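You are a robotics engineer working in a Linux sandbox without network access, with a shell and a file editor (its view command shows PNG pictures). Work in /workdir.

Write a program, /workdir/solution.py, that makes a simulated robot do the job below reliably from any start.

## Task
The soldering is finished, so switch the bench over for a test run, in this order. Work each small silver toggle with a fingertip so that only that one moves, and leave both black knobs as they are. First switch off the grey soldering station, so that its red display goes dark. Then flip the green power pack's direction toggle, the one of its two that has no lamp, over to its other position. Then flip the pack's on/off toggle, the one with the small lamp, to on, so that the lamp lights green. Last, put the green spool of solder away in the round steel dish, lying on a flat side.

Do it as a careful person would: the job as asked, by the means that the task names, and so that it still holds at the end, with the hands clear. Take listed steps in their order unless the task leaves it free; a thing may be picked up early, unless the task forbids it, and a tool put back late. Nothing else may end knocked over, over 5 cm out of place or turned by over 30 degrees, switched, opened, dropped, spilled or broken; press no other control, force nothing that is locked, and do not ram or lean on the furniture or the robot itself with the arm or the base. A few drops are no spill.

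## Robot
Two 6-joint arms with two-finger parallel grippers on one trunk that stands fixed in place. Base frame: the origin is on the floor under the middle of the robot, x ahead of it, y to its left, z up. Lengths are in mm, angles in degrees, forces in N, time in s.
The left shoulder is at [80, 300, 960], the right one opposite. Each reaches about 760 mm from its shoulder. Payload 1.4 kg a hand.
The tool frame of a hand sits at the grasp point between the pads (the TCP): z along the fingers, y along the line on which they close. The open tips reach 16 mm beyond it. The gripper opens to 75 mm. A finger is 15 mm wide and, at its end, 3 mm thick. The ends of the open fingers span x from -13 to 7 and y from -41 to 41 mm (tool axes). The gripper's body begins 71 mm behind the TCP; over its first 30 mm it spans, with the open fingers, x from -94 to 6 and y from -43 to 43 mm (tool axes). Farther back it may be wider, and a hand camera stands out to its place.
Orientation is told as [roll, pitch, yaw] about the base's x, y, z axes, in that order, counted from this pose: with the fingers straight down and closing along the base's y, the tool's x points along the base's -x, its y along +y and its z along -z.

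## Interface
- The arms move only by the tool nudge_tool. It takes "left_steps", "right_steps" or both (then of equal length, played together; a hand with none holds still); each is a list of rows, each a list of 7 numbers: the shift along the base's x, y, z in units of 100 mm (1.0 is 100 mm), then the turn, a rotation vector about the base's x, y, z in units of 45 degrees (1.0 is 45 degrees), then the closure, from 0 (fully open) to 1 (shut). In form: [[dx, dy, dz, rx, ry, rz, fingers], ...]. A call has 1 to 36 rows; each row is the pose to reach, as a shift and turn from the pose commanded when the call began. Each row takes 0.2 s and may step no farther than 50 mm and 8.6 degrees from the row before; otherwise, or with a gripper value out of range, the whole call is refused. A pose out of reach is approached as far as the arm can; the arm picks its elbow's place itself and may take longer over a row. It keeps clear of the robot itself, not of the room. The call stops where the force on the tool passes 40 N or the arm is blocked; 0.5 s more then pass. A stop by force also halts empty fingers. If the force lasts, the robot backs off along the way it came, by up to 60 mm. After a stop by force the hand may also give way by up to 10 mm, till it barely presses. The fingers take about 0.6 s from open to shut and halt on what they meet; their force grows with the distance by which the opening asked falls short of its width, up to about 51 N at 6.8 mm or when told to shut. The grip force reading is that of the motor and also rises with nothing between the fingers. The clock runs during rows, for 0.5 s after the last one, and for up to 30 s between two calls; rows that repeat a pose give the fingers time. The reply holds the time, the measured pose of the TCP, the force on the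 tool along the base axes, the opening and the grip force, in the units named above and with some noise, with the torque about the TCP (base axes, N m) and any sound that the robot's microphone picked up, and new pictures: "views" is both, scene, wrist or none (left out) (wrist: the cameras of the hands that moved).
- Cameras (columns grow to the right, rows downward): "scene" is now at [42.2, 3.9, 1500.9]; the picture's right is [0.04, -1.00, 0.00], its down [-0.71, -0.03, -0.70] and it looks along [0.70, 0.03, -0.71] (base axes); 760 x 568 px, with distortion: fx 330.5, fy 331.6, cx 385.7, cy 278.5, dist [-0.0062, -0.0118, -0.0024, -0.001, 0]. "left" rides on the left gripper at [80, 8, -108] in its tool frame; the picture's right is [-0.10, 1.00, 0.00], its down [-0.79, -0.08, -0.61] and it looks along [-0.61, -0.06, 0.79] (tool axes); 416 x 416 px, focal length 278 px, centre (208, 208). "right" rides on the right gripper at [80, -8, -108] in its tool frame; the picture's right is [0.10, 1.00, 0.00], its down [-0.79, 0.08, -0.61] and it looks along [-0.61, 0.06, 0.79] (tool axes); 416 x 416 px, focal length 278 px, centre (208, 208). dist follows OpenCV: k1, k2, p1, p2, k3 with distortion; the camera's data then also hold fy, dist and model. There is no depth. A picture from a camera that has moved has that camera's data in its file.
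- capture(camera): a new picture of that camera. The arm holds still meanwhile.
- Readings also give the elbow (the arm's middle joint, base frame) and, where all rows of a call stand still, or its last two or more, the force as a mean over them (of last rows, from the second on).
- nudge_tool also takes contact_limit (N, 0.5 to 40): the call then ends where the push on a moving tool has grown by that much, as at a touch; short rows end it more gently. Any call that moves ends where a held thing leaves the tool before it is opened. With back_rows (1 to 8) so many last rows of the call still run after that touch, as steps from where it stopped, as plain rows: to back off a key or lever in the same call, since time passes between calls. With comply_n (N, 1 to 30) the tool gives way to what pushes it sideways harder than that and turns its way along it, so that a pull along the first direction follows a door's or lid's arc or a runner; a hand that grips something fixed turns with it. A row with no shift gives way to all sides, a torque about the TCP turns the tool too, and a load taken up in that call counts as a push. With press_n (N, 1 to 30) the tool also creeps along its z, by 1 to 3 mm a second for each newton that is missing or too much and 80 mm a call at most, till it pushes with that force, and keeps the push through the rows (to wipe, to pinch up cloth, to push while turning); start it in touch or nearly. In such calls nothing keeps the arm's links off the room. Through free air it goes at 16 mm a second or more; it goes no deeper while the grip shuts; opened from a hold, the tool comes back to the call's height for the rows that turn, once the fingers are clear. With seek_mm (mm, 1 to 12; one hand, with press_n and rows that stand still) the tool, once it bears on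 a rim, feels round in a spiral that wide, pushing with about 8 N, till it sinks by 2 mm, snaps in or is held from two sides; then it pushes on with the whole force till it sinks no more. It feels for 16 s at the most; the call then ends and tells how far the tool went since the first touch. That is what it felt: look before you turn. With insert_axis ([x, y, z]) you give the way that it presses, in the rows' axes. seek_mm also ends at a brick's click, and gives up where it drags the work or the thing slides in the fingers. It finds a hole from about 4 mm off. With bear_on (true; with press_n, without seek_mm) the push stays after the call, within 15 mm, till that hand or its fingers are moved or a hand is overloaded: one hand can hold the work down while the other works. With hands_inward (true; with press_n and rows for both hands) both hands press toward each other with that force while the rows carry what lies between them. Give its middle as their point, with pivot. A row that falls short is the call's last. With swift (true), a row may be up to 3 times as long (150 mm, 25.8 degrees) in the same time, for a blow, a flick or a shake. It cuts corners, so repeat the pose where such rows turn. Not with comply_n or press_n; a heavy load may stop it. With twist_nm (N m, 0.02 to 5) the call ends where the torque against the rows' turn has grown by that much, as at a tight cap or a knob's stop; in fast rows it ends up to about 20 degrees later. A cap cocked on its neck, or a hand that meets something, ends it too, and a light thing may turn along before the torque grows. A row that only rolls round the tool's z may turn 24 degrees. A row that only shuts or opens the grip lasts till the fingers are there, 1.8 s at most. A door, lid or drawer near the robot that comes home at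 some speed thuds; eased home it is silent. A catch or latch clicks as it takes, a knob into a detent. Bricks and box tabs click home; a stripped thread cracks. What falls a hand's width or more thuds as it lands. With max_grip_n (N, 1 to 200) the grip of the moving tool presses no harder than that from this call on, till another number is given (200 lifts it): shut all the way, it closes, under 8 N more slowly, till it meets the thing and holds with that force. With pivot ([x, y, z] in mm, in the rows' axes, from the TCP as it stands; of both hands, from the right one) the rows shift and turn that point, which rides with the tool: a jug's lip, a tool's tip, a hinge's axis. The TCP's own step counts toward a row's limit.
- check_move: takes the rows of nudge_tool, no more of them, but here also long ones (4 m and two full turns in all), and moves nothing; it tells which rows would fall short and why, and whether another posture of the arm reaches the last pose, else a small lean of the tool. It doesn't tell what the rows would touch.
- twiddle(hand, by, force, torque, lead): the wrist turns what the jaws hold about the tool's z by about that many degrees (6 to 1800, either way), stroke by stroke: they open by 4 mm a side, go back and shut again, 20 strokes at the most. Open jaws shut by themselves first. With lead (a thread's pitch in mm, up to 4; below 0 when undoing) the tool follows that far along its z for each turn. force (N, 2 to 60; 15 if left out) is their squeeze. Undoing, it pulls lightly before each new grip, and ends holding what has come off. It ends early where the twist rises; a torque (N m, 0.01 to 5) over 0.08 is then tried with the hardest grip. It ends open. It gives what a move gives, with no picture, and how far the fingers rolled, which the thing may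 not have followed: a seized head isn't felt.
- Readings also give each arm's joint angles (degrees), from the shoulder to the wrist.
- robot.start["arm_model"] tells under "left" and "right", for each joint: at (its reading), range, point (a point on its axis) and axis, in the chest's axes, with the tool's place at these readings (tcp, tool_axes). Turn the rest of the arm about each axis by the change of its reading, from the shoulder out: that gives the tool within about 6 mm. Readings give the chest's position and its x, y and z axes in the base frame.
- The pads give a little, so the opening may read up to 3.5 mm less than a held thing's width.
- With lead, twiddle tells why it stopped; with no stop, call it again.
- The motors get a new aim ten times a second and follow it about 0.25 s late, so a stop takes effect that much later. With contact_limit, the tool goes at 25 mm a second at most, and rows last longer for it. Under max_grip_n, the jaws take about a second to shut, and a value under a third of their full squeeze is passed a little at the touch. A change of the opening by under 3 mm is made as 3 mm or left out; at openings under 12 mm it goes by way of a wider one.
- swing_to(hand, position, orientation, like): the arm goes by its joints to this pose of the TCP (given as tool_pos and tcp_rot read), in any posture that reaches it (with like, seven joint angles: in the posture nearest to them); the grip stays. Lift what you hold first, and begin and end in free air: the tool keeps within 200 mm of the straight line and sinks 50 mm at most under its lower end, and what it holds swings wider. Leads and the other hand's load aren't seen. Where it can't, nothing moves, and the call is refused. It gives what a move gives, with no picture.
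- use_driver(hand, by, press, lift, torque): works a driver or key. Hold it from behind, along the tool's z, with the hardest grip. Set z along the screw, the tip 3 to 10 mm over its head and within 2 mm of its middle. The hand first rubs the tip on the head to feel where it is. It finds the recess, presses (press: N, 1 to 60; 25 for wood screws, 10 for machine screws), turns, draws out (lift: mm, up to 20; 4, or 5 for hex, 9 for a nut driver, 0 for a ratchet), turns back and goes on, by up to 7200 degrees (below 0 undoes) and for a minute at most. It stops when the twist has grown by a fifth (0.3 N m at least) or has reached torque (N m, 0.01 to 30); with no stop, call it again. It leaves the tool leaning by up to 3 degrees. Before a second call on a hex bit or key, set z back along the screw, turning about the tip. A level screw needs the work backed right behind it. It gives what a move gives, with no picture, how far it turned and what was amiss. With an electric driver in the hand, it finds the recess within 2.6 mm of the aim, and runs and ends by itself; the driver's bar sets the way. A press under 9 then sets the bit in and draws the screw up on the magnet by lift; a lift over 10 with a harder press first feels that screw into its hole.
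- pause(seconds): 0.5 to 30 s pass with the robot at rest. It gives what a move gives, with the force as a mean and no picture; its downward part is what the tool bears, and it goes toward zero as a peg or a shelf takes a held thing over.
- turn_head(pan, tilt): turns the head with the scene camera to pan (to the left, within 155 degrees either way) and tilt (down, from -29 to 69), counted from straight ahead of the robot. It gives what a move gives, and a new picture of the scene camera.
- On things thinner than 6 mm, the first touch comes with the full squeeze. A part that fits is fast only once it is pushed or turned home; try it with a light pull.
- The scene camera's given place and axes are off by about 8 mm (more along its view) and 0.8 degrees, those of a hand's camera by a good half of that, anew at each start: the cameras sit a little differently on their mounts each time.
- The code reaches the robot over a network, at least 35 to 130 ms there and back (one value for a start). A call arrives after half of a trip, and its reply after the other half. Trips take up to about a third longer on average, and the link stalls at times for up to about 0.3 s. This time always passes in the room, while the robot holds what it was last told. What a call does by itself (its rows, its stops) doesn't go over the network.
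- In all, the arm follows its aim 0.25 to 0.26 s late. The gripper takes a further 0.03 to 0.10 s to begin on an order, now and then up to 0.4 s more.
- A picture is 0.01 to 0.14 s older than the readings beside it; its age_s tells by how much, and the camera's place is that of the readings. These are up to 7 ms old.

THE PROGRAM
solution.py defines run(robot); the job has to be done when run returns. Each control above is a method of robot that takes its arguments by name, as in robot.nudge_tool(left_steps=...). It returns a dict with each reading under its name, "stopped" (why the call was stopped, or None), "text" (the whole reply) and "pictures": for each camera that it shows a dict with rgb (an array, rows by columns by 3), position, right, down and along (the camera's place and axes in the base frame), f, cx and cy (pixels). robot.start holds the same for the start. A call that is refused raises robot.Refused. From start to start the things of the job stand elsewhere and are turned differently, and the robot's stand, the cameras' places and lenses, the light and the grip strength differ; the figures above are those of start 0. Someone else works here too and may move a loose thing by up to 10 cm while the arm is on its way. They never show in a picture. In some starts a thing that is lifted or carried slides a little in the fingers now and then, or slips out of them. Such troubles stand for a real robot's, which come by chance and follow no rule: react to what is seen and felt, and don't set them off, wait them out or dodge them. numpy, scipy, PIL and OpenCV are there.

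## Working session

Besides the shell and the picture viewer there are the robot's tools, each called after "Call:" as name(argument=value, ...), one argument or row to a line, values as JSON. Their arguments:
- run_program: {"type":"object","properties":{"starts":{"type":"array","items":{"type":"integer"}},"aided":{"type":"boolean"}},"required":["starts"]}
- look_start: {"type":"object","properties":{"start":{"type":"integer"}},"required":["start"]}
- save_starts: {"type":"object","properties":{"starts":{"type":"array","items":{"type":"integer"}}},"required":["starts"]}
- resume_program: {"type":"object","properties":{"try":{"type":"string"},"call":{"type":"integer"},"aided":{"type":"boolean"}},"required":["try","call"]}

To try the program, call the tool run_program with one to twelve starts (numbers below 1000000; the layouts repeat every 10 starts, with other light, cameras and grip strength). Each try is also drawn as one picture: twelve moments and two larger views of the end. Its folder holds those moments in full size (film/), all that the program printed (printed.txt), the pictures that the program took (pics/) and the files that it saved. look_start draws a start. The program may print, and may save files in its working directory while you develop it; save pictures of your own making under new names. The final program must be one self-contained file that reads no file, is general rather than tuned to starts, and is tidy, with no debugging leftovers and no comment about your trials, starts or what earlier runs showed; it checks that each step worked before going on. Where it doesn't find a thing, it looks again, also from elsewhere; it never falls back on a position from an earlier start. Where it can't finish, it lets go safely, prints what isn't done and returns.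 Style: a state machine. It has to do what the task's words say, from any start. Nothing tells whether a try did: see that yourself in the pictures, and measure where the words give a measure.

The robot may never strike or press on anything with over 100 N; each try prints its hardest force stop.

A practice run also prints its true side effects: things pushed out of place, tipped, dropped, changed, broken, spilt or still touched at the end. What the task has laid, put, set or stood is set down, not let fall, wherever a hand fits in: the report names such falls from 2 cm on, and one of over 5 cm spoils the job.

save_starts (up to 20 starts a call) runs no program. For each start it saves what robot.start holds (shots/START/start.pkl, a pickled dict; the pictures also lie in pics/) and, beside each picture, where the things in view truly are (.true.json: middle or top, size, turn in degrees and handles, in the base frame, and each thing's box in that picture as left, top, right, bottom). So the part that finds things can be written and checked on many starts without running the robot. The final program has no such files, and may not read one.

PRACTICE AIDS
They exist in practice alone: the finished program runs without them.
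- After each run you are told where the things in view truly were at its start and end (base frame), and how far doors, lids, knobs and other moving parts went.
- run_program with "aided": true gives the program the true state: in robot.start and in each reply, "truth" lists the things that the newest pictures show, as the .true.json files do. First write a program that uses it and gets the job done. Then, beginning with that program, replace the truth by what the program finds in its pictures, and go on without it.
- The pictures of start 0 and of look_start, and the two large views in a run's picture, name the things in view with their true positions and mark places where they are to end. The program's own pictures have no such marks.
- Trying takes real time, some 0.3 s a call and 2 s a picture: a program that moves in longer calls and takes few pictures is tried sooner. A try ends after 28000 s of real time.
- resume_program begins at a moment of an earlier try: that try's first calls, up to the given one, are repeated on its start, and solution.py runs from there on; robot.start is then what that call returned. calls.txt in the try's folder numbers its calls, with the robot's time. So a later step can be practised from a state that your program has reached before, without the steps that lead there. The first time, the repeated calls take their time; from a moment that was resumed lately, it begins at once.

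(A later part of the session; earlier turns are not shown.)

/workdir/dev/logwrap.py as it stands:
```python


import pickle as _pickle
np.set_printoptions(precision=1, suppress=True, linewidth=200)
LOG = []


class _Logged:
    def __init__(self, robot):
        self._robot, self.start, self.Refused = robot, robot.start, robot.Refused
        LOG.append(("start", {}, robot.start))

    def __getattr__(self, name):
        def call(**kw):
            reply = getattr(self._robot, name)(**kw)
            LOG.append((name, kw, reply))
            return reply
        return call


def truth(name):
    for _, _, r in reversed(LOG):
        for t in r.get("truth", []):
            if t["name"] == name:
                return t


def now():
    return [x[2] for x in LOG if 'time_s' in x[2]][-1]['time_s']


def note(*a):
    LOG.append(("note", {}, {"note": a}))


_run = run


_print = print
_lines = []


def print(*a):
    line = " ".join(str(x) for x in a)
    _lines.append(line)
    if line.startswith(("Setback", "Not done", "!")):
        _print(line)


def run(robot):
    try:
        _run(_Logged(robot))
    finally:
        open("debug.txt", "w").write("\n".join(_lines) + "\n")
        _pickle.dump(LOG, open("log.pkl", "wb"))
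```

```bash
cd /workdir && cat build.sh && wc -l src/*.py dev/*.py && cat src/a_head.py src/b_panel.py
```

```text
cd /workdir; cat src/[a-g]_*.py dev/logwrap.py > solution.py
if [ "$1" = spool ]; then cat >> solution.py <<'F'
def _skip(self):
    for s in self.switches: s.done = True
    return self.survey_spool
Job.inspect_panel = _skip
F
fi
python3 -c "import solution"
  120 src/a_head.py
  232 src/b_panel.py
  182 src/c_arm.py
  113 src/d_hand.py
   68 src/e_toggle.py
  160 src/f_spool.py
  462 src/g_job.py
   27 dev/base.py
   39 dev/exp1.py
   17 dev/exp2.py
   46 dev/exp3.py
   18 dev/exp4.py
   12 dev/exp5.py
   13 dev/joints.py
   46 dev/kin.py
   55 dev/logwrap.py
   24 dev/pics.py
   16 dev/plotid.py
   47 dev/rect0.py
   19 dev/show.py
   13 dev/t_crop.py
    9 dev/t_dish.py
    9 dev/t_fit.py
    6 dev/t_green.py
   28 dev/t_hand.py
   31 dev/t_insp.py
   12 dev/t_kin.py
   24 dev/t_look.py
   10 dev/t_plan.py
   19 dev/t_plan2.py
   25 dev/t_reach.py
   14 dev/t_scene.py
   15 dev/t_sd.py
   21 dev/t_sd2.py
   15 dev/t_sd3.py
   35 dev/views.py
 2002 total
"""Switch a model railway bench over from soldering to a test run.

Lengths are in mm and angles in degrees. A panel's frame has its origin in the
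middle of its top plate, x along its lettering, y toward ON and z up.
"""
from copy import copy
from dataclasses import dataclass
from itertools import product

import cv2
import numpy as np
from scipy.optimize import least_squares, minimize
from scipy.spatial.transform import Rotation

UP = np.array([0.0, 0.0, 1.0])


class Trouble(Exception):
    """A step could not be done; the text says why."""


# ---------------------------------------------------------------- geometry

def turn(vector):
    return Rotation.from_rotvec(vector, degrees=True).as_matrix()


def turn_between(start, end):
    return Rotation.from_matrix(end @ start.T).as_rotvec(degrees=True)


def ring(radius, z=0.0, count=36):
    a = np.linspace(0, 2 * np.pi, count, endpoint=False)
    return np.column_stack([radius * np.cos(a), radius * np.sin(a), np.full(count, z)])


@dataclass
class Pose:
    """A frame: its origin and its axes (as columns)."""
    p: np.ndarray
    R: np.ndarray

    def out(self, points):
        return np.asarray(points, float) @ self.R.T + self.p

    def into(self, points):
        return (np.asarray(points, float) - self.p) @ self.R

    def __matmul__(self, inner):
        left, _, right = np.linalg.svd(self.R @ inner.R)
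        return Pose(self.out(inner.p), left @ right)

    def inverse(self):
        return Pose(-self.p @ self.R, self.R.T)

    def shifted(self, by):
        return Pose(self.p + by, self.R)

    def nudged(self, by):
        """Shifted by the first three numbers and turned by the last three."""
        return Pose(self.p + by[:3], turn(by[3:]) @ self.R)

    @property
    def yaw(self):
        return np.degrees(np.arctan2(self.R[1, 0], self.R[0, 0]))


def level(position, yaw=0.0):
    return Pose(np.array(position, float), turn(UP * yaw))


class View:
    """A picture with its camera. `hidden` marks the pixels that the hand covers."""

    def __init__(self, picture, pose=None, hidden=None):
        self.rgb = np.asarray(picture["rgb"], np.float32)
        axes = np.column_stack([picture[k] for k in ("right", "down", "along")])
        self.pose = pose or Pose(np.array(picture["position"], float), axes)
        self.focal = np.array([picture["f"], picture.get("fy", picture["f"])])
        self.centre = np.array([picture["cx"], picture["cy"]]) - 0.5
        self.dist = np.array(picture.get("dist", np.zeros(5)), float)
        self.hidden = np.zeros(self.rgb.shape[:2], bool) if hidden is None else hidden

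    def pixels(self, points):
        q = self.pose.into(points)
        x, y = np.moveaxis(q[..., :2] / np.maximum(q[..., 2:], 1.0), -1, 0)
        k1, k2, p1, p2, k3 = self.dist
        r = np.minimum(x * x + y * y, 3.0)
        gain = 1 + r * (k1 + r * (k2 + r * k3))
        return np.stack([x * gain + 2 * p1 * x * y + p2 * (r + 2 * x * x),
                         y * gain + 2 * p2 * x * y + p1 * (r + 2 * y * y)], -1) * self.focal + self.centre

    def ray(self, pixel):
        """The line of sight through a pixel, per mm of depth."""
        flat = cv2.undistortPoints((np.reshape(pixel, (1, 1, 2)) - self.centre) / self.focal, np.eye(3), self.dist)
        return self.pose.R @ (*flat[0, 0], 1)

    def on_level(self, pixel, z):
        """Where the line of sight through a pixel meets the level plane at height z."""
        ray = self.ray(pixel)
        return self.pose.p + ray * (z - self.pose.p[2]) / min(ray[2], -1e-3)

    def read(self, image, pixels):
        """The values of an image at a grid of pixels, and which of these are in sight."""
        grid = np.float32(np.clip(pixels, -4000, 4000))
        return (cv2.remap(image, grid, None, cv2.INTER_LINEAR, borderMode=cv2.BORDER_REPLICATE),
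                cv2.remap(np.uint8(~self.hidden), grid, None, cv2.INTER_NEAREST) > 0)

    def sample(self, image, points):
        return self.read(image, self.pixels(points))


def blur(image, sigma):
    return cv2.GaussianBlur(image, (0, 0), sigma)


def fill_hull(image, pixels, value):
    hull = cv2.convexHull(np.int32(np.clip(pixels, -4000, 4000) * 16))
    cv2.fillConvexPoly(image, hull, value, shift=4)


# ---------------------------------------------------------------- the two control panels

LEVER_LENGTH, LEVER_RADIUS, LEVER_LEAN, LEVER_PIVOT = 19.5, 2.7, 20.0, 2.0
RIM = 4.0                       # the case shows this wide round the plate
DRAWING_SCALE = 4               # pixels per mm


@dataclass
class Panel:
    """What a control box looks like. Marks are (x, y, width, height) on its plate."""
    name: str
    size: tuple                 # length, width and height of the case
    colours: dict
    labels: dict
    brand: tuple
    toggles: dict
    knob: tuple                 # x, y, radius, height
    vantage: tuple              # for a close look: fingertips short of and over it, the hand's dip and roll
    lamp: tuple = None
    display: tuple = None

    def __post_init__(self):
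        self.half = np.array(self.size[:2]) / 2
        self.screws = [(*((self.half - 2 * RIM) * s), 3.2, 3.2) for s in product((-1, 1), repeat=2)]
        self.drawing = self.draw()
        self.marks = [*self.labels.values(), self.brand, self.lamp or self.display,
                      *[(x, y, 8, 8) for x, y, _, _ in self.screws]]

    def draw(self):
        """The top of the box, seen from above, with y growing downward."""
        canvas = np.empty((*(2 * self.half[::-1] * DRAWING_SCALE).astype(int), 3), np.float32)
        canvas[:] = self.colours["case"]

        def paint(mark, colour, shape=np.ones((2, 2))):
            size = np.int32(np.round(np.array(mark[2:]) * DRAWING_SCALE))
            x, y = np.int32(np.round((mark[:2] + self.half) * DRAWING_SCALE - size / 2))
            cover = cv2.resize(np.float32(shape[::-1]), size, interpolation=cv2.INTER_AREA)
            area = canvas[y:y + size[1], x:x + size[0]]
            area += cover[..., None] * (self.colours[colour] - area)

        disc = cv2.circle(np.zeros((201, 201)), (100, 100), 100, 1, -1)
        paint((0, 0, *(2 * self.half - 2 * RIM)), "plate")
        for text, mark in self.labels.items():
            paint(mark, "ink", lettering(text))
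        paint(self.brand, "brand")
        for mark in self.screws:
            paint(mark, "metal", disc)
        for x, y in self.toggles.values():
            paint((x, y, 10, 10), "metal", disc)
        x, y, radius, _ = self.knob
        paint((x, y, 2 * radius, 2 * radius), "knob", disc)
        if self.lamp:
            paint(self.lamp, "lamp", disc)
        if self.display:
            paint(self.display, "display")
        return canvas

    def lever(self, toggle, side, along):
        """Points on the axis of a lever that leans toward +y (side 1) or -y (side -1)."""
        lean = np.radians(LEVER_LEAN * side)
        return (*self.toggles[toggle], LEVER_PIVOT) + np.outer(along, (0, np.sin(lean), np.cos(lean)))


def lettering(text):
    sheet = np.zeros((120, 80 * len(text)), np.uint8)
    cv2.putText(sheet, text, (10, 95), cv2.FONT_HERSHEY_SIMPLEX, 3, 1, 11)
    x, y, w, h = cv2.boundingRect(sheet)
    return sheet[y:y + h, x:x + w]


PACK = Panel(
    "power pack", (170, 110, 52),
    colours=dict(case=(45, 75, 68), plate=(205, 205, 200), ink=(60, 60, 60), brand=(150, 90, 85),
                 metal=(140, 140, 145), knob=(40, 40, 42), lamp=(35, 55, 40)),
    labels={"ON": (-60, 7, 14, 6.8), "OFF": (-60, -35, 19, 6.8), "LEFT": (-29, 7, 21.5, 6.2),
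            "RIGHT": (-29, -35, 21.5, 5), "SLOW": (4.8, 21.7, 17.5, 4.2), "HALF": (54.2, 21.7, 17, 4.2),
            "STOP": (5.4, -26, 17.2, 4.4), "FULL": (55, -26, 17, 4.4), "12 V DC 1 A": (31, -45, 53, 6.5)},
    brand=(-44.5, 40.7, 40, 10), lamp=(-60, 24, 9, 9),
    toggles={"power": (-60, -14), "direction": (-29, -14)}, knob=(30, -2, 21, 20), vantage=(75, 90, 52, 0))

STATION = Panel(
    "soldering station", (115, 130, 70),
    colours=dict(case=(115, 120, 130), plate=(72, 75, 84), ink=(215, 215, 215), brand=(175, 175, 180),
                 metal=(150, 150, 155), knob=(30, 30, 32), display=(110, 25, 25)),
    labels={"ON": (-39, -1, 14.5, 7), "OFF": (-38, -45, 18, 7), "C": (39.5, 32, 6.5, 7.5),
            "50 W": (29, 53, 20, 6), "250": (-5.3, -1.3, 11, 4.4), "150": (-3.8, -37.3, 11, 4.4),
            "450": (34, -37.3, 11.5, 4.4)},
    brand=(-17, 53.5, 38.5, 8.5), display=(-0.5, 33.3, 54, 21.5),
    toggles={"power": (-38, -23)}, knob=(14, -20, 16, 20), vantage=(90, 95, 27, -105))


def paleness(rgb):
    """Brightness, with strong colours counted as dark: lit or not, lamp and display look alike."""
    chroma = rgb.max(-1) - rgb.min(-1)
    return np.maximum(rgb.mean(-1) - 1.5 * np.maximum(chroma - 30, 0), 15).astype(np.float32)


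def search_panel(view, panel, centre, reach, yaws, heights, cell):
    """The level pose at which the panel's drawing fits the picture best, and the score of the fit."""
    def channels(rgb):
        return np.dstack([np.log(rgb.mean(-1) + 25), 1.5 * np.log((rgb[..., 0] + 40) / (rgb[..., 1] + 40))])

    def detail(image, seen):
        seen = np.float32(seen)[..., None].repeat(2, -1)
        fine, broad = (blur(image * seen, s / cell) / (blur(seen, s / cell) + 1e-4) for s in (1.8, 12))
        return (fine - broad) * seen

    small = cv2.resize(panel.drawing, np.int32(2 * panel.half / cell), interpolation=cv2.INTER_AREA)
    model = detail(channels(small), np.ones(small.shape[:2]))
    model /= np.linalg.norm(model)
    span = [np.arange(n + 2 * int(reach / cell), dtype=float) for n in model.shape[1::-1]]
    x, y = np.meshgrid(*[(s - s.mean()) * cell for s in span])
    grid, image = np.dstack([x, y, 0 * x]), channels(view.rgb)
    best = (-1.0, None)
    for z, yaw in product(heights, yaws):
        frame = level(view.on_level(view.pixels(centre), z), yaw)
        found = detail(*view.sample(image, frame.out(grid)))
        energy = cv2.matchTemplate(found ** 2, np.ones_like(model), cv2.TM_CCORR)
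        scores = cv2.matchTemplate(found, model, cv2.TM_CCORR) / np.sqrt(energy + 0.005 * model.size)
        _, score, _, at = cv2.minMaxLoc(scores)
        if score > best[0]:
            best = (score, level(frame.out((*((np.array(at) - int(reach / cell)) * cell), 0)), yaw))
    return best


def render_panel(view, panel, pose):
    """How the flat of the panel should look in this view, and where nothing stands before it."""
    height, width = panel.drawing.shape[:2]
    corners = np.array(list(product((-1, 1), repeat=2)))
    source = (corners + 1) / 2 * (width, height) - 0.5
    target = view.pixels(pose.out(np.column_stack([corners * panel.half, np.zeros(4)])))
    warp = cv2.getPerspectiveTransform(np.float32(source), np.float32(target * 3 + 1))
    size = np.array(view.rgb.shape[1::-1])
    layers = np.dstack([paleness(panel.drawing), np.ones((height, width), np.float32)])
    image, inside = cv2.split(cv2.resize(cv2.warpPerspective(layers, warp, size * 3), size,
                                         interpolation=cv2.INTER_AREA))
    free = np.uint8((inside > 0.99) & ~view.hidden)
    x, y, radius, top = panel.knob
    fill_hull(free, view.pixels(pose.out(np.vstack([ring(radius + 1), ring(radius, top + 1)]) + (x, y, 0))), 0)
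    return blur(image, 0.6) / (blur(inside, 0.6) + 1e-4), free


def match_marks(view, panel, pose, slack):
    """Look for each mark within `slack` pixels of its expected place: (number, pixel, score)."""
    image = np.pad(blur(paleness(view.rgb), 0.5), slack, mode="edge")
    model, free = render_panel(view, panel, pose)
    matches = []
    for number, (x, y, w, h) in enumerate(panel.marks):
        box = [(x + sx * (w / 2 + 2.5), y + sy * (h / 2 + 2.5), 0) for sx, sy in product((-1, 1), repeat=2)]
        outline = view.pixels(pose.out(box))
        mask = np.zeros_like(free)
        fill_hull(mask, outline, 1)
        mask &= free
        if mask.sum() < max(40, 0.7 * cv2.contourArea(cv2.convexHull(np.float32(outline)))):
            continue
        left, top, width, height = cv2.boundingRect(mask)
        patch = np.s_[top:top + height, left:left + width]
        window = image[top:top + height + 2 * slack, left:left + width + 2 * slack]
        scores = cv2.matchTemplate(window, model[patch], cv2.TM_CCOEFF_NORMED, mask=mask[patch])
        scores = np.nan_to_num(scores, nan=0, posinf=0, neginf=0)
        _, score, _, (i, j) = cv2.minMaxLoc(scores)
        if score > 0.5 and 0 < min(i, j) and max(i, j) < 2 * slack:
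            shift = np.array([i + peak(scores[j, i - 1:i + 2]), j + peak(scores[j - 1:j + 2, i])]) - slack
            matches.append((number, view.pixels(pose.out((x, y, 0))) + shift, score))
    return matches


def peak(three):
    a, b, c = three
    return 0.5 * (a - c) / min(a - 2 * b + c, -1e-6)


def track_panel(view, panel, guess):
    """The panel's exact pose in a close view, from its marks; None where they do not agree."""
    x = np.zeros(6)
    for slack in (12, 6, 3):
        matches = match_marks(view, panel, guess.nudged(x), slack)
        if len(matches) < 5:
            return None
        points = np.array([(*panel.marks[m[0]][:2], 0) for m in matches])
        pixels = np.array([m[1] for m in matches])

        def misses(x):
            return view.pixels(guess.nudged(x).out(points)) - pixels

        for scale in (slack / 3, 0.6):
            x = least_squares(lambda x: np.r_[misses(x).ravel(), x[:3] / 60, x[3:] / 12], x,
                              loss="cauchy", f_scale=scale).x
    good = points[np.linalg.norm(misses(x), axis=1) < 1.5]
    if len(good) < max(5, 0.6 * len(points)) or np.ptp(good[:, :2], axis=0).min() < 25:
        return None
    return guess.nudged(x)



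def colours_at(view, pose, mark, share):
    """Colours from the middle `share` of a mark; Trouble where too little of it is in sight."""
    x, y, w, h = mark
    steps = np.linspace(-0.5, 0.5, 15) * share
    grid = [[(x + u * w, y + v * h, 0.5) for u in steps] for v in steps]
    colours, seen = view.sample(view.rgb, pose.out(grid))
    if seen.mean() < 0.8:
        raise Trouble("its light is out of sight")
    return colours[seen]


def display_is_lit(view, pose):
    red, green, _ = colours_at(view, pose, STATION.display, 0.85).T
    return np.mean((red > 100) & (red > 1.4 * green)) > 0.04


def lamp_is_lit(view, pose):
    red, green, _ = np.median(colours_at(view, pose, PACK.lamp, 0.45), axis=0)
    return green > 150 and green > red + 15


def lean_of(view, panel, pose, toggle):
    """The side (1 or -1) to which a lever leans: where its outline stands out on the plain plate."""
    grey = blur(view.rgb.mean(-1), 0.8)
    edges = np.hypot(*np.gradient(grey))
    strength = {}
    for side in (-1, 1):
        shaft = panel.lever(toggle, side, (14, LEVER_LENGTH + LEVER_RADIUS))[:, None] + ring(LEVER_RADIUS + 0.5, count=8)
        mask = np.zeros(grey.shape, np.uint8)
        fill_hull(mask, view.pixels(pose.out(shaft.reshape(-1, 3))), 1)
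        strength[side] = cv2.mean(edges, mask & ~view.hidden)[0]
    print('lean', toggle, strength)
    side = max(strength, key=strength.get)
    if not strength[side] > 1.5 * strength[-side] > 0:
        raise Trouble(f"it cannot be seen which way the {toggle} toggle leans")
    return side
```

```bash
cd /workdir && cat src/c_arm.py src/d_hand.py src/e_toggle.py
```

```text
# ---------------------------------------------------------------- the arms

FINGERS_DOWN = np.diag([-1.0, 1.0, -1.0])
TIP = np.array([6.0, 0.0, 16.0])        # the camera-side corner of the shut fingertips, tool frame
OPEN_WIDTH = 75.0
MOVING_JOINTS = [0, 1, 3, 4, 5, 6]


def hand_axes(heading, dip, roll):
    """Fingers toward `heading`, `dip` below the level, and rolled about their own length."""
    return turn(UP * heading) @ turn((0, dip - 90, 0)) @ FINGERS_DOWN @ turn(UP * roll)


def tool_at(position, axes, point=TIP):
    """The tool pose that puts a point of the hand at this position."""
    return Pose(np.asarray(position, float) - axes @ point, axes)


class Linkage:
    """Kinematics of one arm: a swivel, three pitch joints, a side bend and a roll."""

    def __init__(self, start, side):
        model = start["arm_model"][side]
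        chest = Pose(np.array(start["chest position"]), np.array(start["chest axes"]).T)
        self.at, self.range, points, axes = (np.array(model[k])[MOVING_JOINTS]
                                             for k in ("at", "range", "point", "axis"))
        self.points = chest.out(points)
        self.axes = (axes / np.linalg.norm(axes, axis=1)[:, None]) @ chest.R.T
        self.tool = chest @ Pose(np.array(model["tcp"]), np.array(model["tool_axes"]).T)
        swivel, shoulder, elbow, wrist, bend, roll = self.points
        cross = roll + self.axes[5] * ((bend - roll) @ self.axes[5])
        self.cross = self.tool.into(cross)
        self.offset = np.linalg.norm((shoulder - swivel)[:2])
        self.links = np.linalg.norm([elbow - shoulder, wrist - elbow, cross - wrist], axis=1)
        self.signs = np.sign([self.axes[0, 2], 1, 1, 1, -self.axes[4] @ self.tool.R[:, 0],
                              self.axes[5] @ self.tool.R[:, 2]])
        self.zero = self.at - self.signs * self.posture(self.tool)[0]

    def posture(self, pose):
        """The six angles that give this pose, and how much reach they leave to spare."""
        upper, fore, hand = self.links
        cross = pose.out(self.cross) - (*self.points[0, :2], self.points[1, 2])
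        swivel = np.arctan2(cross[1], cross[0])
        c, s = np.cos(swivel), np.sin(swivel)
        x, y, z = (np.array([[c, s, 0], [-s, c, 0], [0, 0, 1]]) @ pose.R).T
        dip = np.arctan2(-z[2], z[0])
        out = np.hypot(*cross[:2]) - self.offset - hand * np.cos(dip)
        high = cross[2] + hand * np.sin(dip)
        span = np.hypot(out, high)
        flex = np.arccos(np.clip((span ** 2 - upper ** 2 - fore ** 2) / (2 * upper * fore), -1, 1))
        lift = np.arctan2(high, out) + np.arctan2(fore * np.sin(flex), upper + fore * np.cos(flex))
        under = np.array([-np.sin(dip), 0, -np.cos(dip)])
        angles = [swivel, -lift, flex, dip + lift - flex, np.arcsin(z[1]), np.arctan2(-y @ under, x @ under)]
        return np.degrees(angles), upper + fore - span

    def joints(self, pose):
        return self.zero + self.signs * self.posture(pose)[0]

    def spare(self, pose):
        """Reach to spare (mm), and the room to the nearest joint stop (degrees)."""
        angles, reach = self.posture(pose)
        joints = self.zero + self.signs * angles
        return reach, min((joints - self.range[:, 0]).min(), (self.range[:, 1] - joints).min())

    def pose(self, joints):
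        pose = self.tool
        for point, axis, change in reversed(list(zip(self.points, self.axes, joints - self.at))):
            R = turn(axis * change)
            pose = Pose(point - R @ point, R) @ pose
        return pose

    def bearing(self, position):
        x, y = (position - self.points[0])[:2]
        return np.degrees(np.arctan2(y, x))

    def arc(self, position, left=0.0, up=0.0):
        """The turns of swivel and shoulder that carry a point of the hand so far to the left and up."""
        radius = np.linalg.norm((position - self.points[0])[:2])
        return self.signs * np.degrees([left / radius, -up / (radius - self.offset), 0, 0, 0, 0])

    def swung(self, pose, left=0.0, up=0.0, point=TIP):
        return self.pose(self.joints(pose) + self.arc(pose.out(point), left, up))

    def eased(self, pose):
        """This pose, or else the same fingertip position with the hand as much flatter as it takes."""
        across = turn(UP * self.bearing(pose.p))[:, 1]
        for flatter in np.arange(0, 45, 0.25):
            candidate = tool_at(pose.out(TIP), turn(-across * flatter) @ pose.R)
            reach, room = self.spare(candidate)
            if reach > 1.5 and room > 1.5:
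                return candidate
        raise Trouble("it is out of the arm's reach")


class Arm:
    """One arm with its gripper and camera.

    Friction makes each joint trail its aim by its SLACK. So a move leads every joint by that
    much and takes the lead back at the end, which leaves the aim where the arm stands.
    """
    SLACK = np.array([0.18, 0.75, 0.15, 0.25, 0.25, 0.25])

    def __init__(self, robot, side):
        self.robot, self.side = robot, side
        self.linkage = Linkage(robot.start, side)
        self.read(robot.start)
        self.home = self.tool
        self.closure = 0.0
        self.mount = self.tool.inverse() @ View(robot.start["pictures"][side]).pose
        self.calibrated = False

    def read(self, reply):
        axes = Rotation.from_euler("xyz", reply[f"{self.side}_tcp_rot"], degrees=True).as_matrix()
        self.tool = Pose(np.array(reply[f"{self.side}_tool_pos"], float), axes @ FINGERS_DOWN)
        self.joints = self.linkage.joints(self.tool)
        self.width = reply[f"{self.side}_grip_width"]

    def send(self, changes, **options):
        """Play rows that change the joints' aims by these angles."""
        origin = self.linkage.pose(self.joints)
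        poses = [self.linkage.pose(self.joints + change) for change in changes]
        rows = [[*(pose.p - origin.p) / 100, *turn_between(origin.R, pose.R) / 45, self.closure] for pose in poses]
        reply = self.robot.nudge_tool(**{f"{self.side}_steps": np.array(rows).tolist()}, **options)
        self.read(reply)
        return reply

    def turn_joints(self, change, step):
        """Turn the joints in step, the hand by at most `step` mm a row and slower toward the end."""
        track = [self.linkage.pose(self.joints + k * change) for k in np.linspace(0, 1, 11)]
        rows = 10 * max(max(np.linalg.norm(a.p - b.p) / step, np.linalg.norm(turn_between(a.R, b.R)) / 6.5)
                        for a, b in zip(track, track[1:]))
        if rows > 22:
            end = self.joints + change
            self.turn_joints(change / 2, step)
            return self.turn_joints(end - self.joints, step)
        strides = np.cumsum([0.5] + [1.0] * int(rows) + [0.6, 0.3, 0.1, 0.0])
        lead = self.SLACK * np.sign(change) * (np.abs(change) > 0.05)
        if self.send([lead, *(lead + np.outer(strides / strides[-1], change)), change])["stopped"]:
            raise Trouble(f"the {self.side} arm was stopped on its way")

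    def move(self, goal, step=30.0):
        self.turn_joints(self.linkage.joints(self.linkage.eased(goal)) - self.joints, step)

    def glide(self, goal):
        """Move along a straight line, in short legs."""
        start = self.tool
        legs = int(np.linalg.norm(goal.p - start.p) / 100) + 1
        for share in np.arange(1, legs + 1) / legs:
            self.move(start.nudged(share * np.r_[goal.p - start.p, turn_between(start.R, goal.R)]), step=20.0)
            print('   leg', self.width, self.tool.p)

    def rise(self, by):
        """Lift or lower the fingertips by the shoulder alone, with the rest of the arm held stiff."""
        self.turn_joints(self.linkage.arc(self.tool.out(TIP), up=by), step=10.0)

    def settle(self, height, within=2.0):
        """Bring the fingertips to this height."""
        for _ in range(5):
            miss = height - self.tool.out(TIP)[2]
            if abs(miss) < within:
                return
            self.rise(miss + 0.15 * max(-miss, 0))
            if miss < -12 and height - self.tool.out(TIP)[2] < miss + 2:
                self.rise(-miss)
                raise Trouble("something is under the fingers")

    def push(self, left=0.0, up=0.0):
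        """Swing the aim of the stiff arm, whether the hand can follow or not; return the reply."""
        change = self.linkage.arc(self.tool.out(TIP), left, up)
        return self.send(np.outer(np.linspace(0, 1, int(abs(left) / 3 + abs(up) / 6) + 2)[1:], change))

    def grip(self, width, **options):
        self.closure = 1 - width / OPEN_WIDTH
        self.send(np.zeros((4, 6)), **options)

    def look(self):
        self.read(self.robot.pause(seconds=0.5))
        picture = self.robot.capture(camera=self.side)["pictures"][self.side]
        view = View(picture, self.tool @ self.mount)
        view.hidden = hand_outline(view, self.tool, self.width)
        return view

# ---------------------------------------------------------------- the hand's own shape

def finger_points(width, behind):
    """Points round both fingers, at these distances behind their tips."""
    points = []
    for back, sign in product(behind, (-1, 1)):
        thick = np.interp(back, (0, 20, 70), (1.5, 7.5, 29))
        for x, y in product(np.linspace(TIP[0], -8 - 0.78 * back, 2 + int(back / 12)), (0, thick / 2, thick)):
            points.append((x, sign * (width / 2 + y), TIP[2] - back))
    return np.array(points)


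def body_points(width):
    """Points round the gripper's body, its motor and its camera."""
    across = np.linspace(-1, 1, 9)
    points = [list(product(np.linspace(-94, 6, 9), across * 45, (-71, -86, -101))),
              list(product(np.linspace(-94, 6, 9), across * (width / 2 + 31), (-54, -80)))]
    points += [ring(radius, z, 12) + (-44, 0, 0) for z, radius in ((-125, 30), (-150, 30), (-180, 42), (-220, 45))]
    points += [ring(radius, z, 8) + (88, 0, -118) for z, radius in ((-18, 10), (0, 22), (18, 10))]
    points += [np.linspace((0, 0, -122), (70, 0, -118), 5)]
    return np.vstack(points)


def hand_outline(view, tool, width):
    """The pixels of the hand's camera that its fingers and body cover."""
    covered = np.zeros(view.rgb.shape[:2], np.uint8)
    fingers = finger_points(width, (0, 20, 70))
    for sign in (-1, 1):
        fill_hull(covered, view.pixels(tool.out(fingers[fingers[:, 1] * sign >= 0])), 1)
    reach = max(45, width / 2 + 31)
    fill_hull(covered, view.pixels(tool.out(list(product((-94, 6), (-reach, reach), (-54, -95))))), 1)
    return cv2.dilate(covered, np.ones((5, 5))) > 0


def fingertip_pixel(grey, expected):
    """The end of the dark finger that points up the picture near this pixel, or None."""
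    half, zoom = 24, 4
    left, top = np.int32(expected) - half
    window = cv2.resize(blur(grey, 0.6)[top:top + 2 * half, left:left + 2 * half], None,
                        fx=zoom, fy=zoom, interpolation=cv2.INTER_CUBIC)
    dark, light = np.percentile(window, (3, 60))
    _, parts = cv2.connectedComponents(np.uint8(window < (dark + light) / 2))
    root = parts[-1][parts[-1] > 0]
    if light < 1.4 * dark or not len(root):
        return None
    rows, columns = np.nonzero(parts == np.bincount(root).argmax())
    end = columns[rows < rows.min() + 3 * zoom]
    if rows.min() == 0 or np.ptp(end) > 9 * zoom:
        return None
    return (np.array([end.mean(), rows.min()]) + 0.5) / zoom - 0.5 + (left, top)


def lift_clear(arm):
    """Raise the hand above all that stands on the bench."""
    lacking = arm.home.p[2] + 100 - arm.tool.p[2]
    if lacking > 10:
        arm.rise(lacking)


def calibrate(arm):
    """Learn where the camera sits on the hand, from the open fingertips against the pale bench."""
    lift_clear(arm)
    arm.closure = 0.0
    tips = np.array([TIP + (0, sign * (OPEN_WIDTH / 2 + 1), 0) for sign in (-1, 1)])
    inward = -np.sign(arm.home.p[1])
    palest = 0
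    for number, (ahead, aside) in enumerate(((50, 0), (80, 30), (60, 60), (100, 0), (30, 90), (110, 70))):
        arm.move(Pose(arm.home.p + (ahead, aside * inward, 150), hand_axes(0, 65, 0)))
        view = arm.look()
        palest = np.maximum(palest, view.rgb.mean(-1))
        found = [fingertip_pixel(palest, pixel) for pixel in view.pixels(arm.tool.out(tips))]
        if number == 0 or any(pixel is None for pixel in found):
            continue
        fit = least_squares(lambda x: (view.pixels(arm.tool.out(tips - x)) - found).ravel(), np.zeros(3))
        if np.abs(fit.fun).max() < 2 and np.linalg.norm(fit.x) < 20:
            arm.mount = arm.mount.shifted(fit.x)
            arm.calibrated = True
            print('mount', fit.x, fit.fun, number); note('mount', arm.side, arm.mount.p, arm.mount.R)
            return
    raise Trouble(f"the {arm.side} camera does not show the fingertips")


# ---------------------------------------------------------------- keeping clear

def risk(margin, wanted):
    """A cost that is 1 at the wanted margin and rises steeply below it."""
    return (wanted / margin) ** 2 if margin > 1 else wanted ** 2 * (3 - 2 * margin)


def gap_to_box(points, pose, panel):
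    beyond = np.abs(pose.into(points) + UP * panel.size[2] / 2) - np.array(panel.size) / 2
    return np.linalg.norm(np.maximum(beyond, 0), axis=1) + np.minimum(beyond.max(1), 0)


def gap_to_post(points, top, radius):
    """Distance to an upright cylinder, given the middle of its top."""
    beyond = np.column_stack([np.linalg.norm((points - top)[:, :2], axis=1) - radius, points[:, 2] - top[2]])
    return np.linalg.norm(np.maximum(beyond, 0), axis=1) + np.minimum(beyond.max(1), 0)


def gap_to_panels(points, placed, spared=None):
    """The least distance to the boxes, their knobs and every lever but the spared one."""
    gaps = []
    for panel, pose in placed:
        x, y, radius, top = panel.knob
        gaps += [gap_to_box(points, pose, panel), gap_to_post(points, pose.out((x, y, top)), radius)]
        for toggle, side in product(panel.toggles, (-1, 1)):
            if (panel.name, toggle) != spared:
                end = pose.out(panel.lever(toggle, side, [LEVER_LENGTH + LEVER_RADIUS])[0])
                gaps.append(gap_to_post(points, end, LEVER_RADIUS))
    return np.min(gaps)



# ---------------------------------------------------------------- flipping a toggle

class Stroke:
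    """A fingertip's sweep across one lever, toward +y (side 1) or -y (side -1) of its panel.

    The arm is held stiff and only swivels. Its posture is the hand's turn aside, its dip and
    its roll, and how far the tip reaches past the lever. With the gripper open, the lower
    finger alone does the work and the hand rides higher.
    """
    START, CONTACT, END = -19.0, -6.0, 14.0

    def __init__(self, linkage, panel, pose, toggle, side, width, posture):
        self.linkage, self.width, self.posture = linkage, width, posture
        aside, dip, roll, self.past = posture
        x, y = panel.toggles[toggle]
        bearing = linkage.bearing(pose.out((x, y, 0)))
        outward, left, _ = turn(UP * bearing).T
        axes = hand_axes(bearing + aside, dip, roll)
        self.finger = TIP - (0, np.sign(axes[2, 1]) * (width / 2 + 1.5) * bool(width), 0)
        self.contact = pose.out((x, y + side * self.CONTACT, 17.0 + 7.0 * axes[2, 2])) + self.past * outward
        self.tool = tool_at(self.contact, axes, self.finger)
        self.way = np.sign(left @ pose.R[:, 1] * side)
        self.facing = axes[:, 0] @ pose.R[:, 1] * side

    def tool_for(self, along, above=0.0):
        """The tool's pose with the fingertip so far past the lever's pivot, and so high over its track."""
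        return self.linkage.swung(self.tool, self.way * (along - self.CONTACT), above, self.finger)

    def progress(self, tool):
        """Where the fingertip is: beyond its track, along it, and above it."""
        finger, shoulder = tool.out(self.finger), (*self.linkage.points[0, :2], self.linkage.points[1, 2])
        radius = np.linalg.norm(self.contact - shoulder)
        swing = np.radians(self.linkage.bearing(finger) - self.linkage.bearing(self.contact))
        return np.array([np.linalg.norm(finger - shoulder) - radius,
                         self.CONTACT + self.way * radius * swing, (finger - self.contact)[2]])


def plan_stroke(linkage, placed, panel, toggle, side, earlier=None):
    """The best stroke: in easy reach, clear of all else, the fingers' straight edge leading."""
    pose = placed[panel.name][1]
    clouds = {width: np.vstack([finger_points(width, np.arange(20, 71, 10)), body_points(width)])
              for width in (0.0, OPEN_WIDTH)}

    def cost(posture, width):
        stroke = Stroke(linkage, panel, pose, toggle, side, width, posture)
        reach, room = linkage.spare(stroke.tool)
        cloud, ahead = stroke.tool.out(clouds[width]), pose.R[:, 1] * side
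        swept = np.vstack([cloud + ahead * (along - stroke.CONTACT) for along in (stroke.START, 0, stroke.END)])
        gap = gap_to_panels(swept, placed.values(), (panel.name, toggle))
        camera_height = (stroke.tool.out((80, 0, -108)) - stroke.contact)[2]
        stroke.info = (width, *posture, gap, reach, room, stroke.facing, camera_height); cost.last = stroke
        return (risk(reach, 4) + risk(gap, 5) + risk(room, 3) + risk(stroke.past, 2.5) + risk(camera_height, 12)
                + 0.02 * (stroke.past - 6) ** 2 * (1 + 9 * (width == 0)) + 6 * (1 - stroke.facing))

    if earlier:
        posture, width = earlier.posture, earlier.width
    else:
        options = [((aside, dip, roll, 6), width) for aside, dip, roll, width in
                   product((-15, 0, 15), range(4, 80, 8), (-100, -70, 70, 100), clouds) if dip < 30 or not width]
        posture, width = min(options, key=lambda option: cost(*option))
    simplex = posture + np.vstack([np.zeros(4), np.diag((4, 3, 5, -1))])
    best = minimize(cost, posture, (width,), "Nelder-Mead", options=dict(initial_simplex=simplex, maxfev=150))
    if best.fun > 25:
        raise Trouble(f"the {panel.name}'s toggle is out of reach")
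    cost(best.x, width); cost.last.info += (best.fun,)
    return cost.last
```

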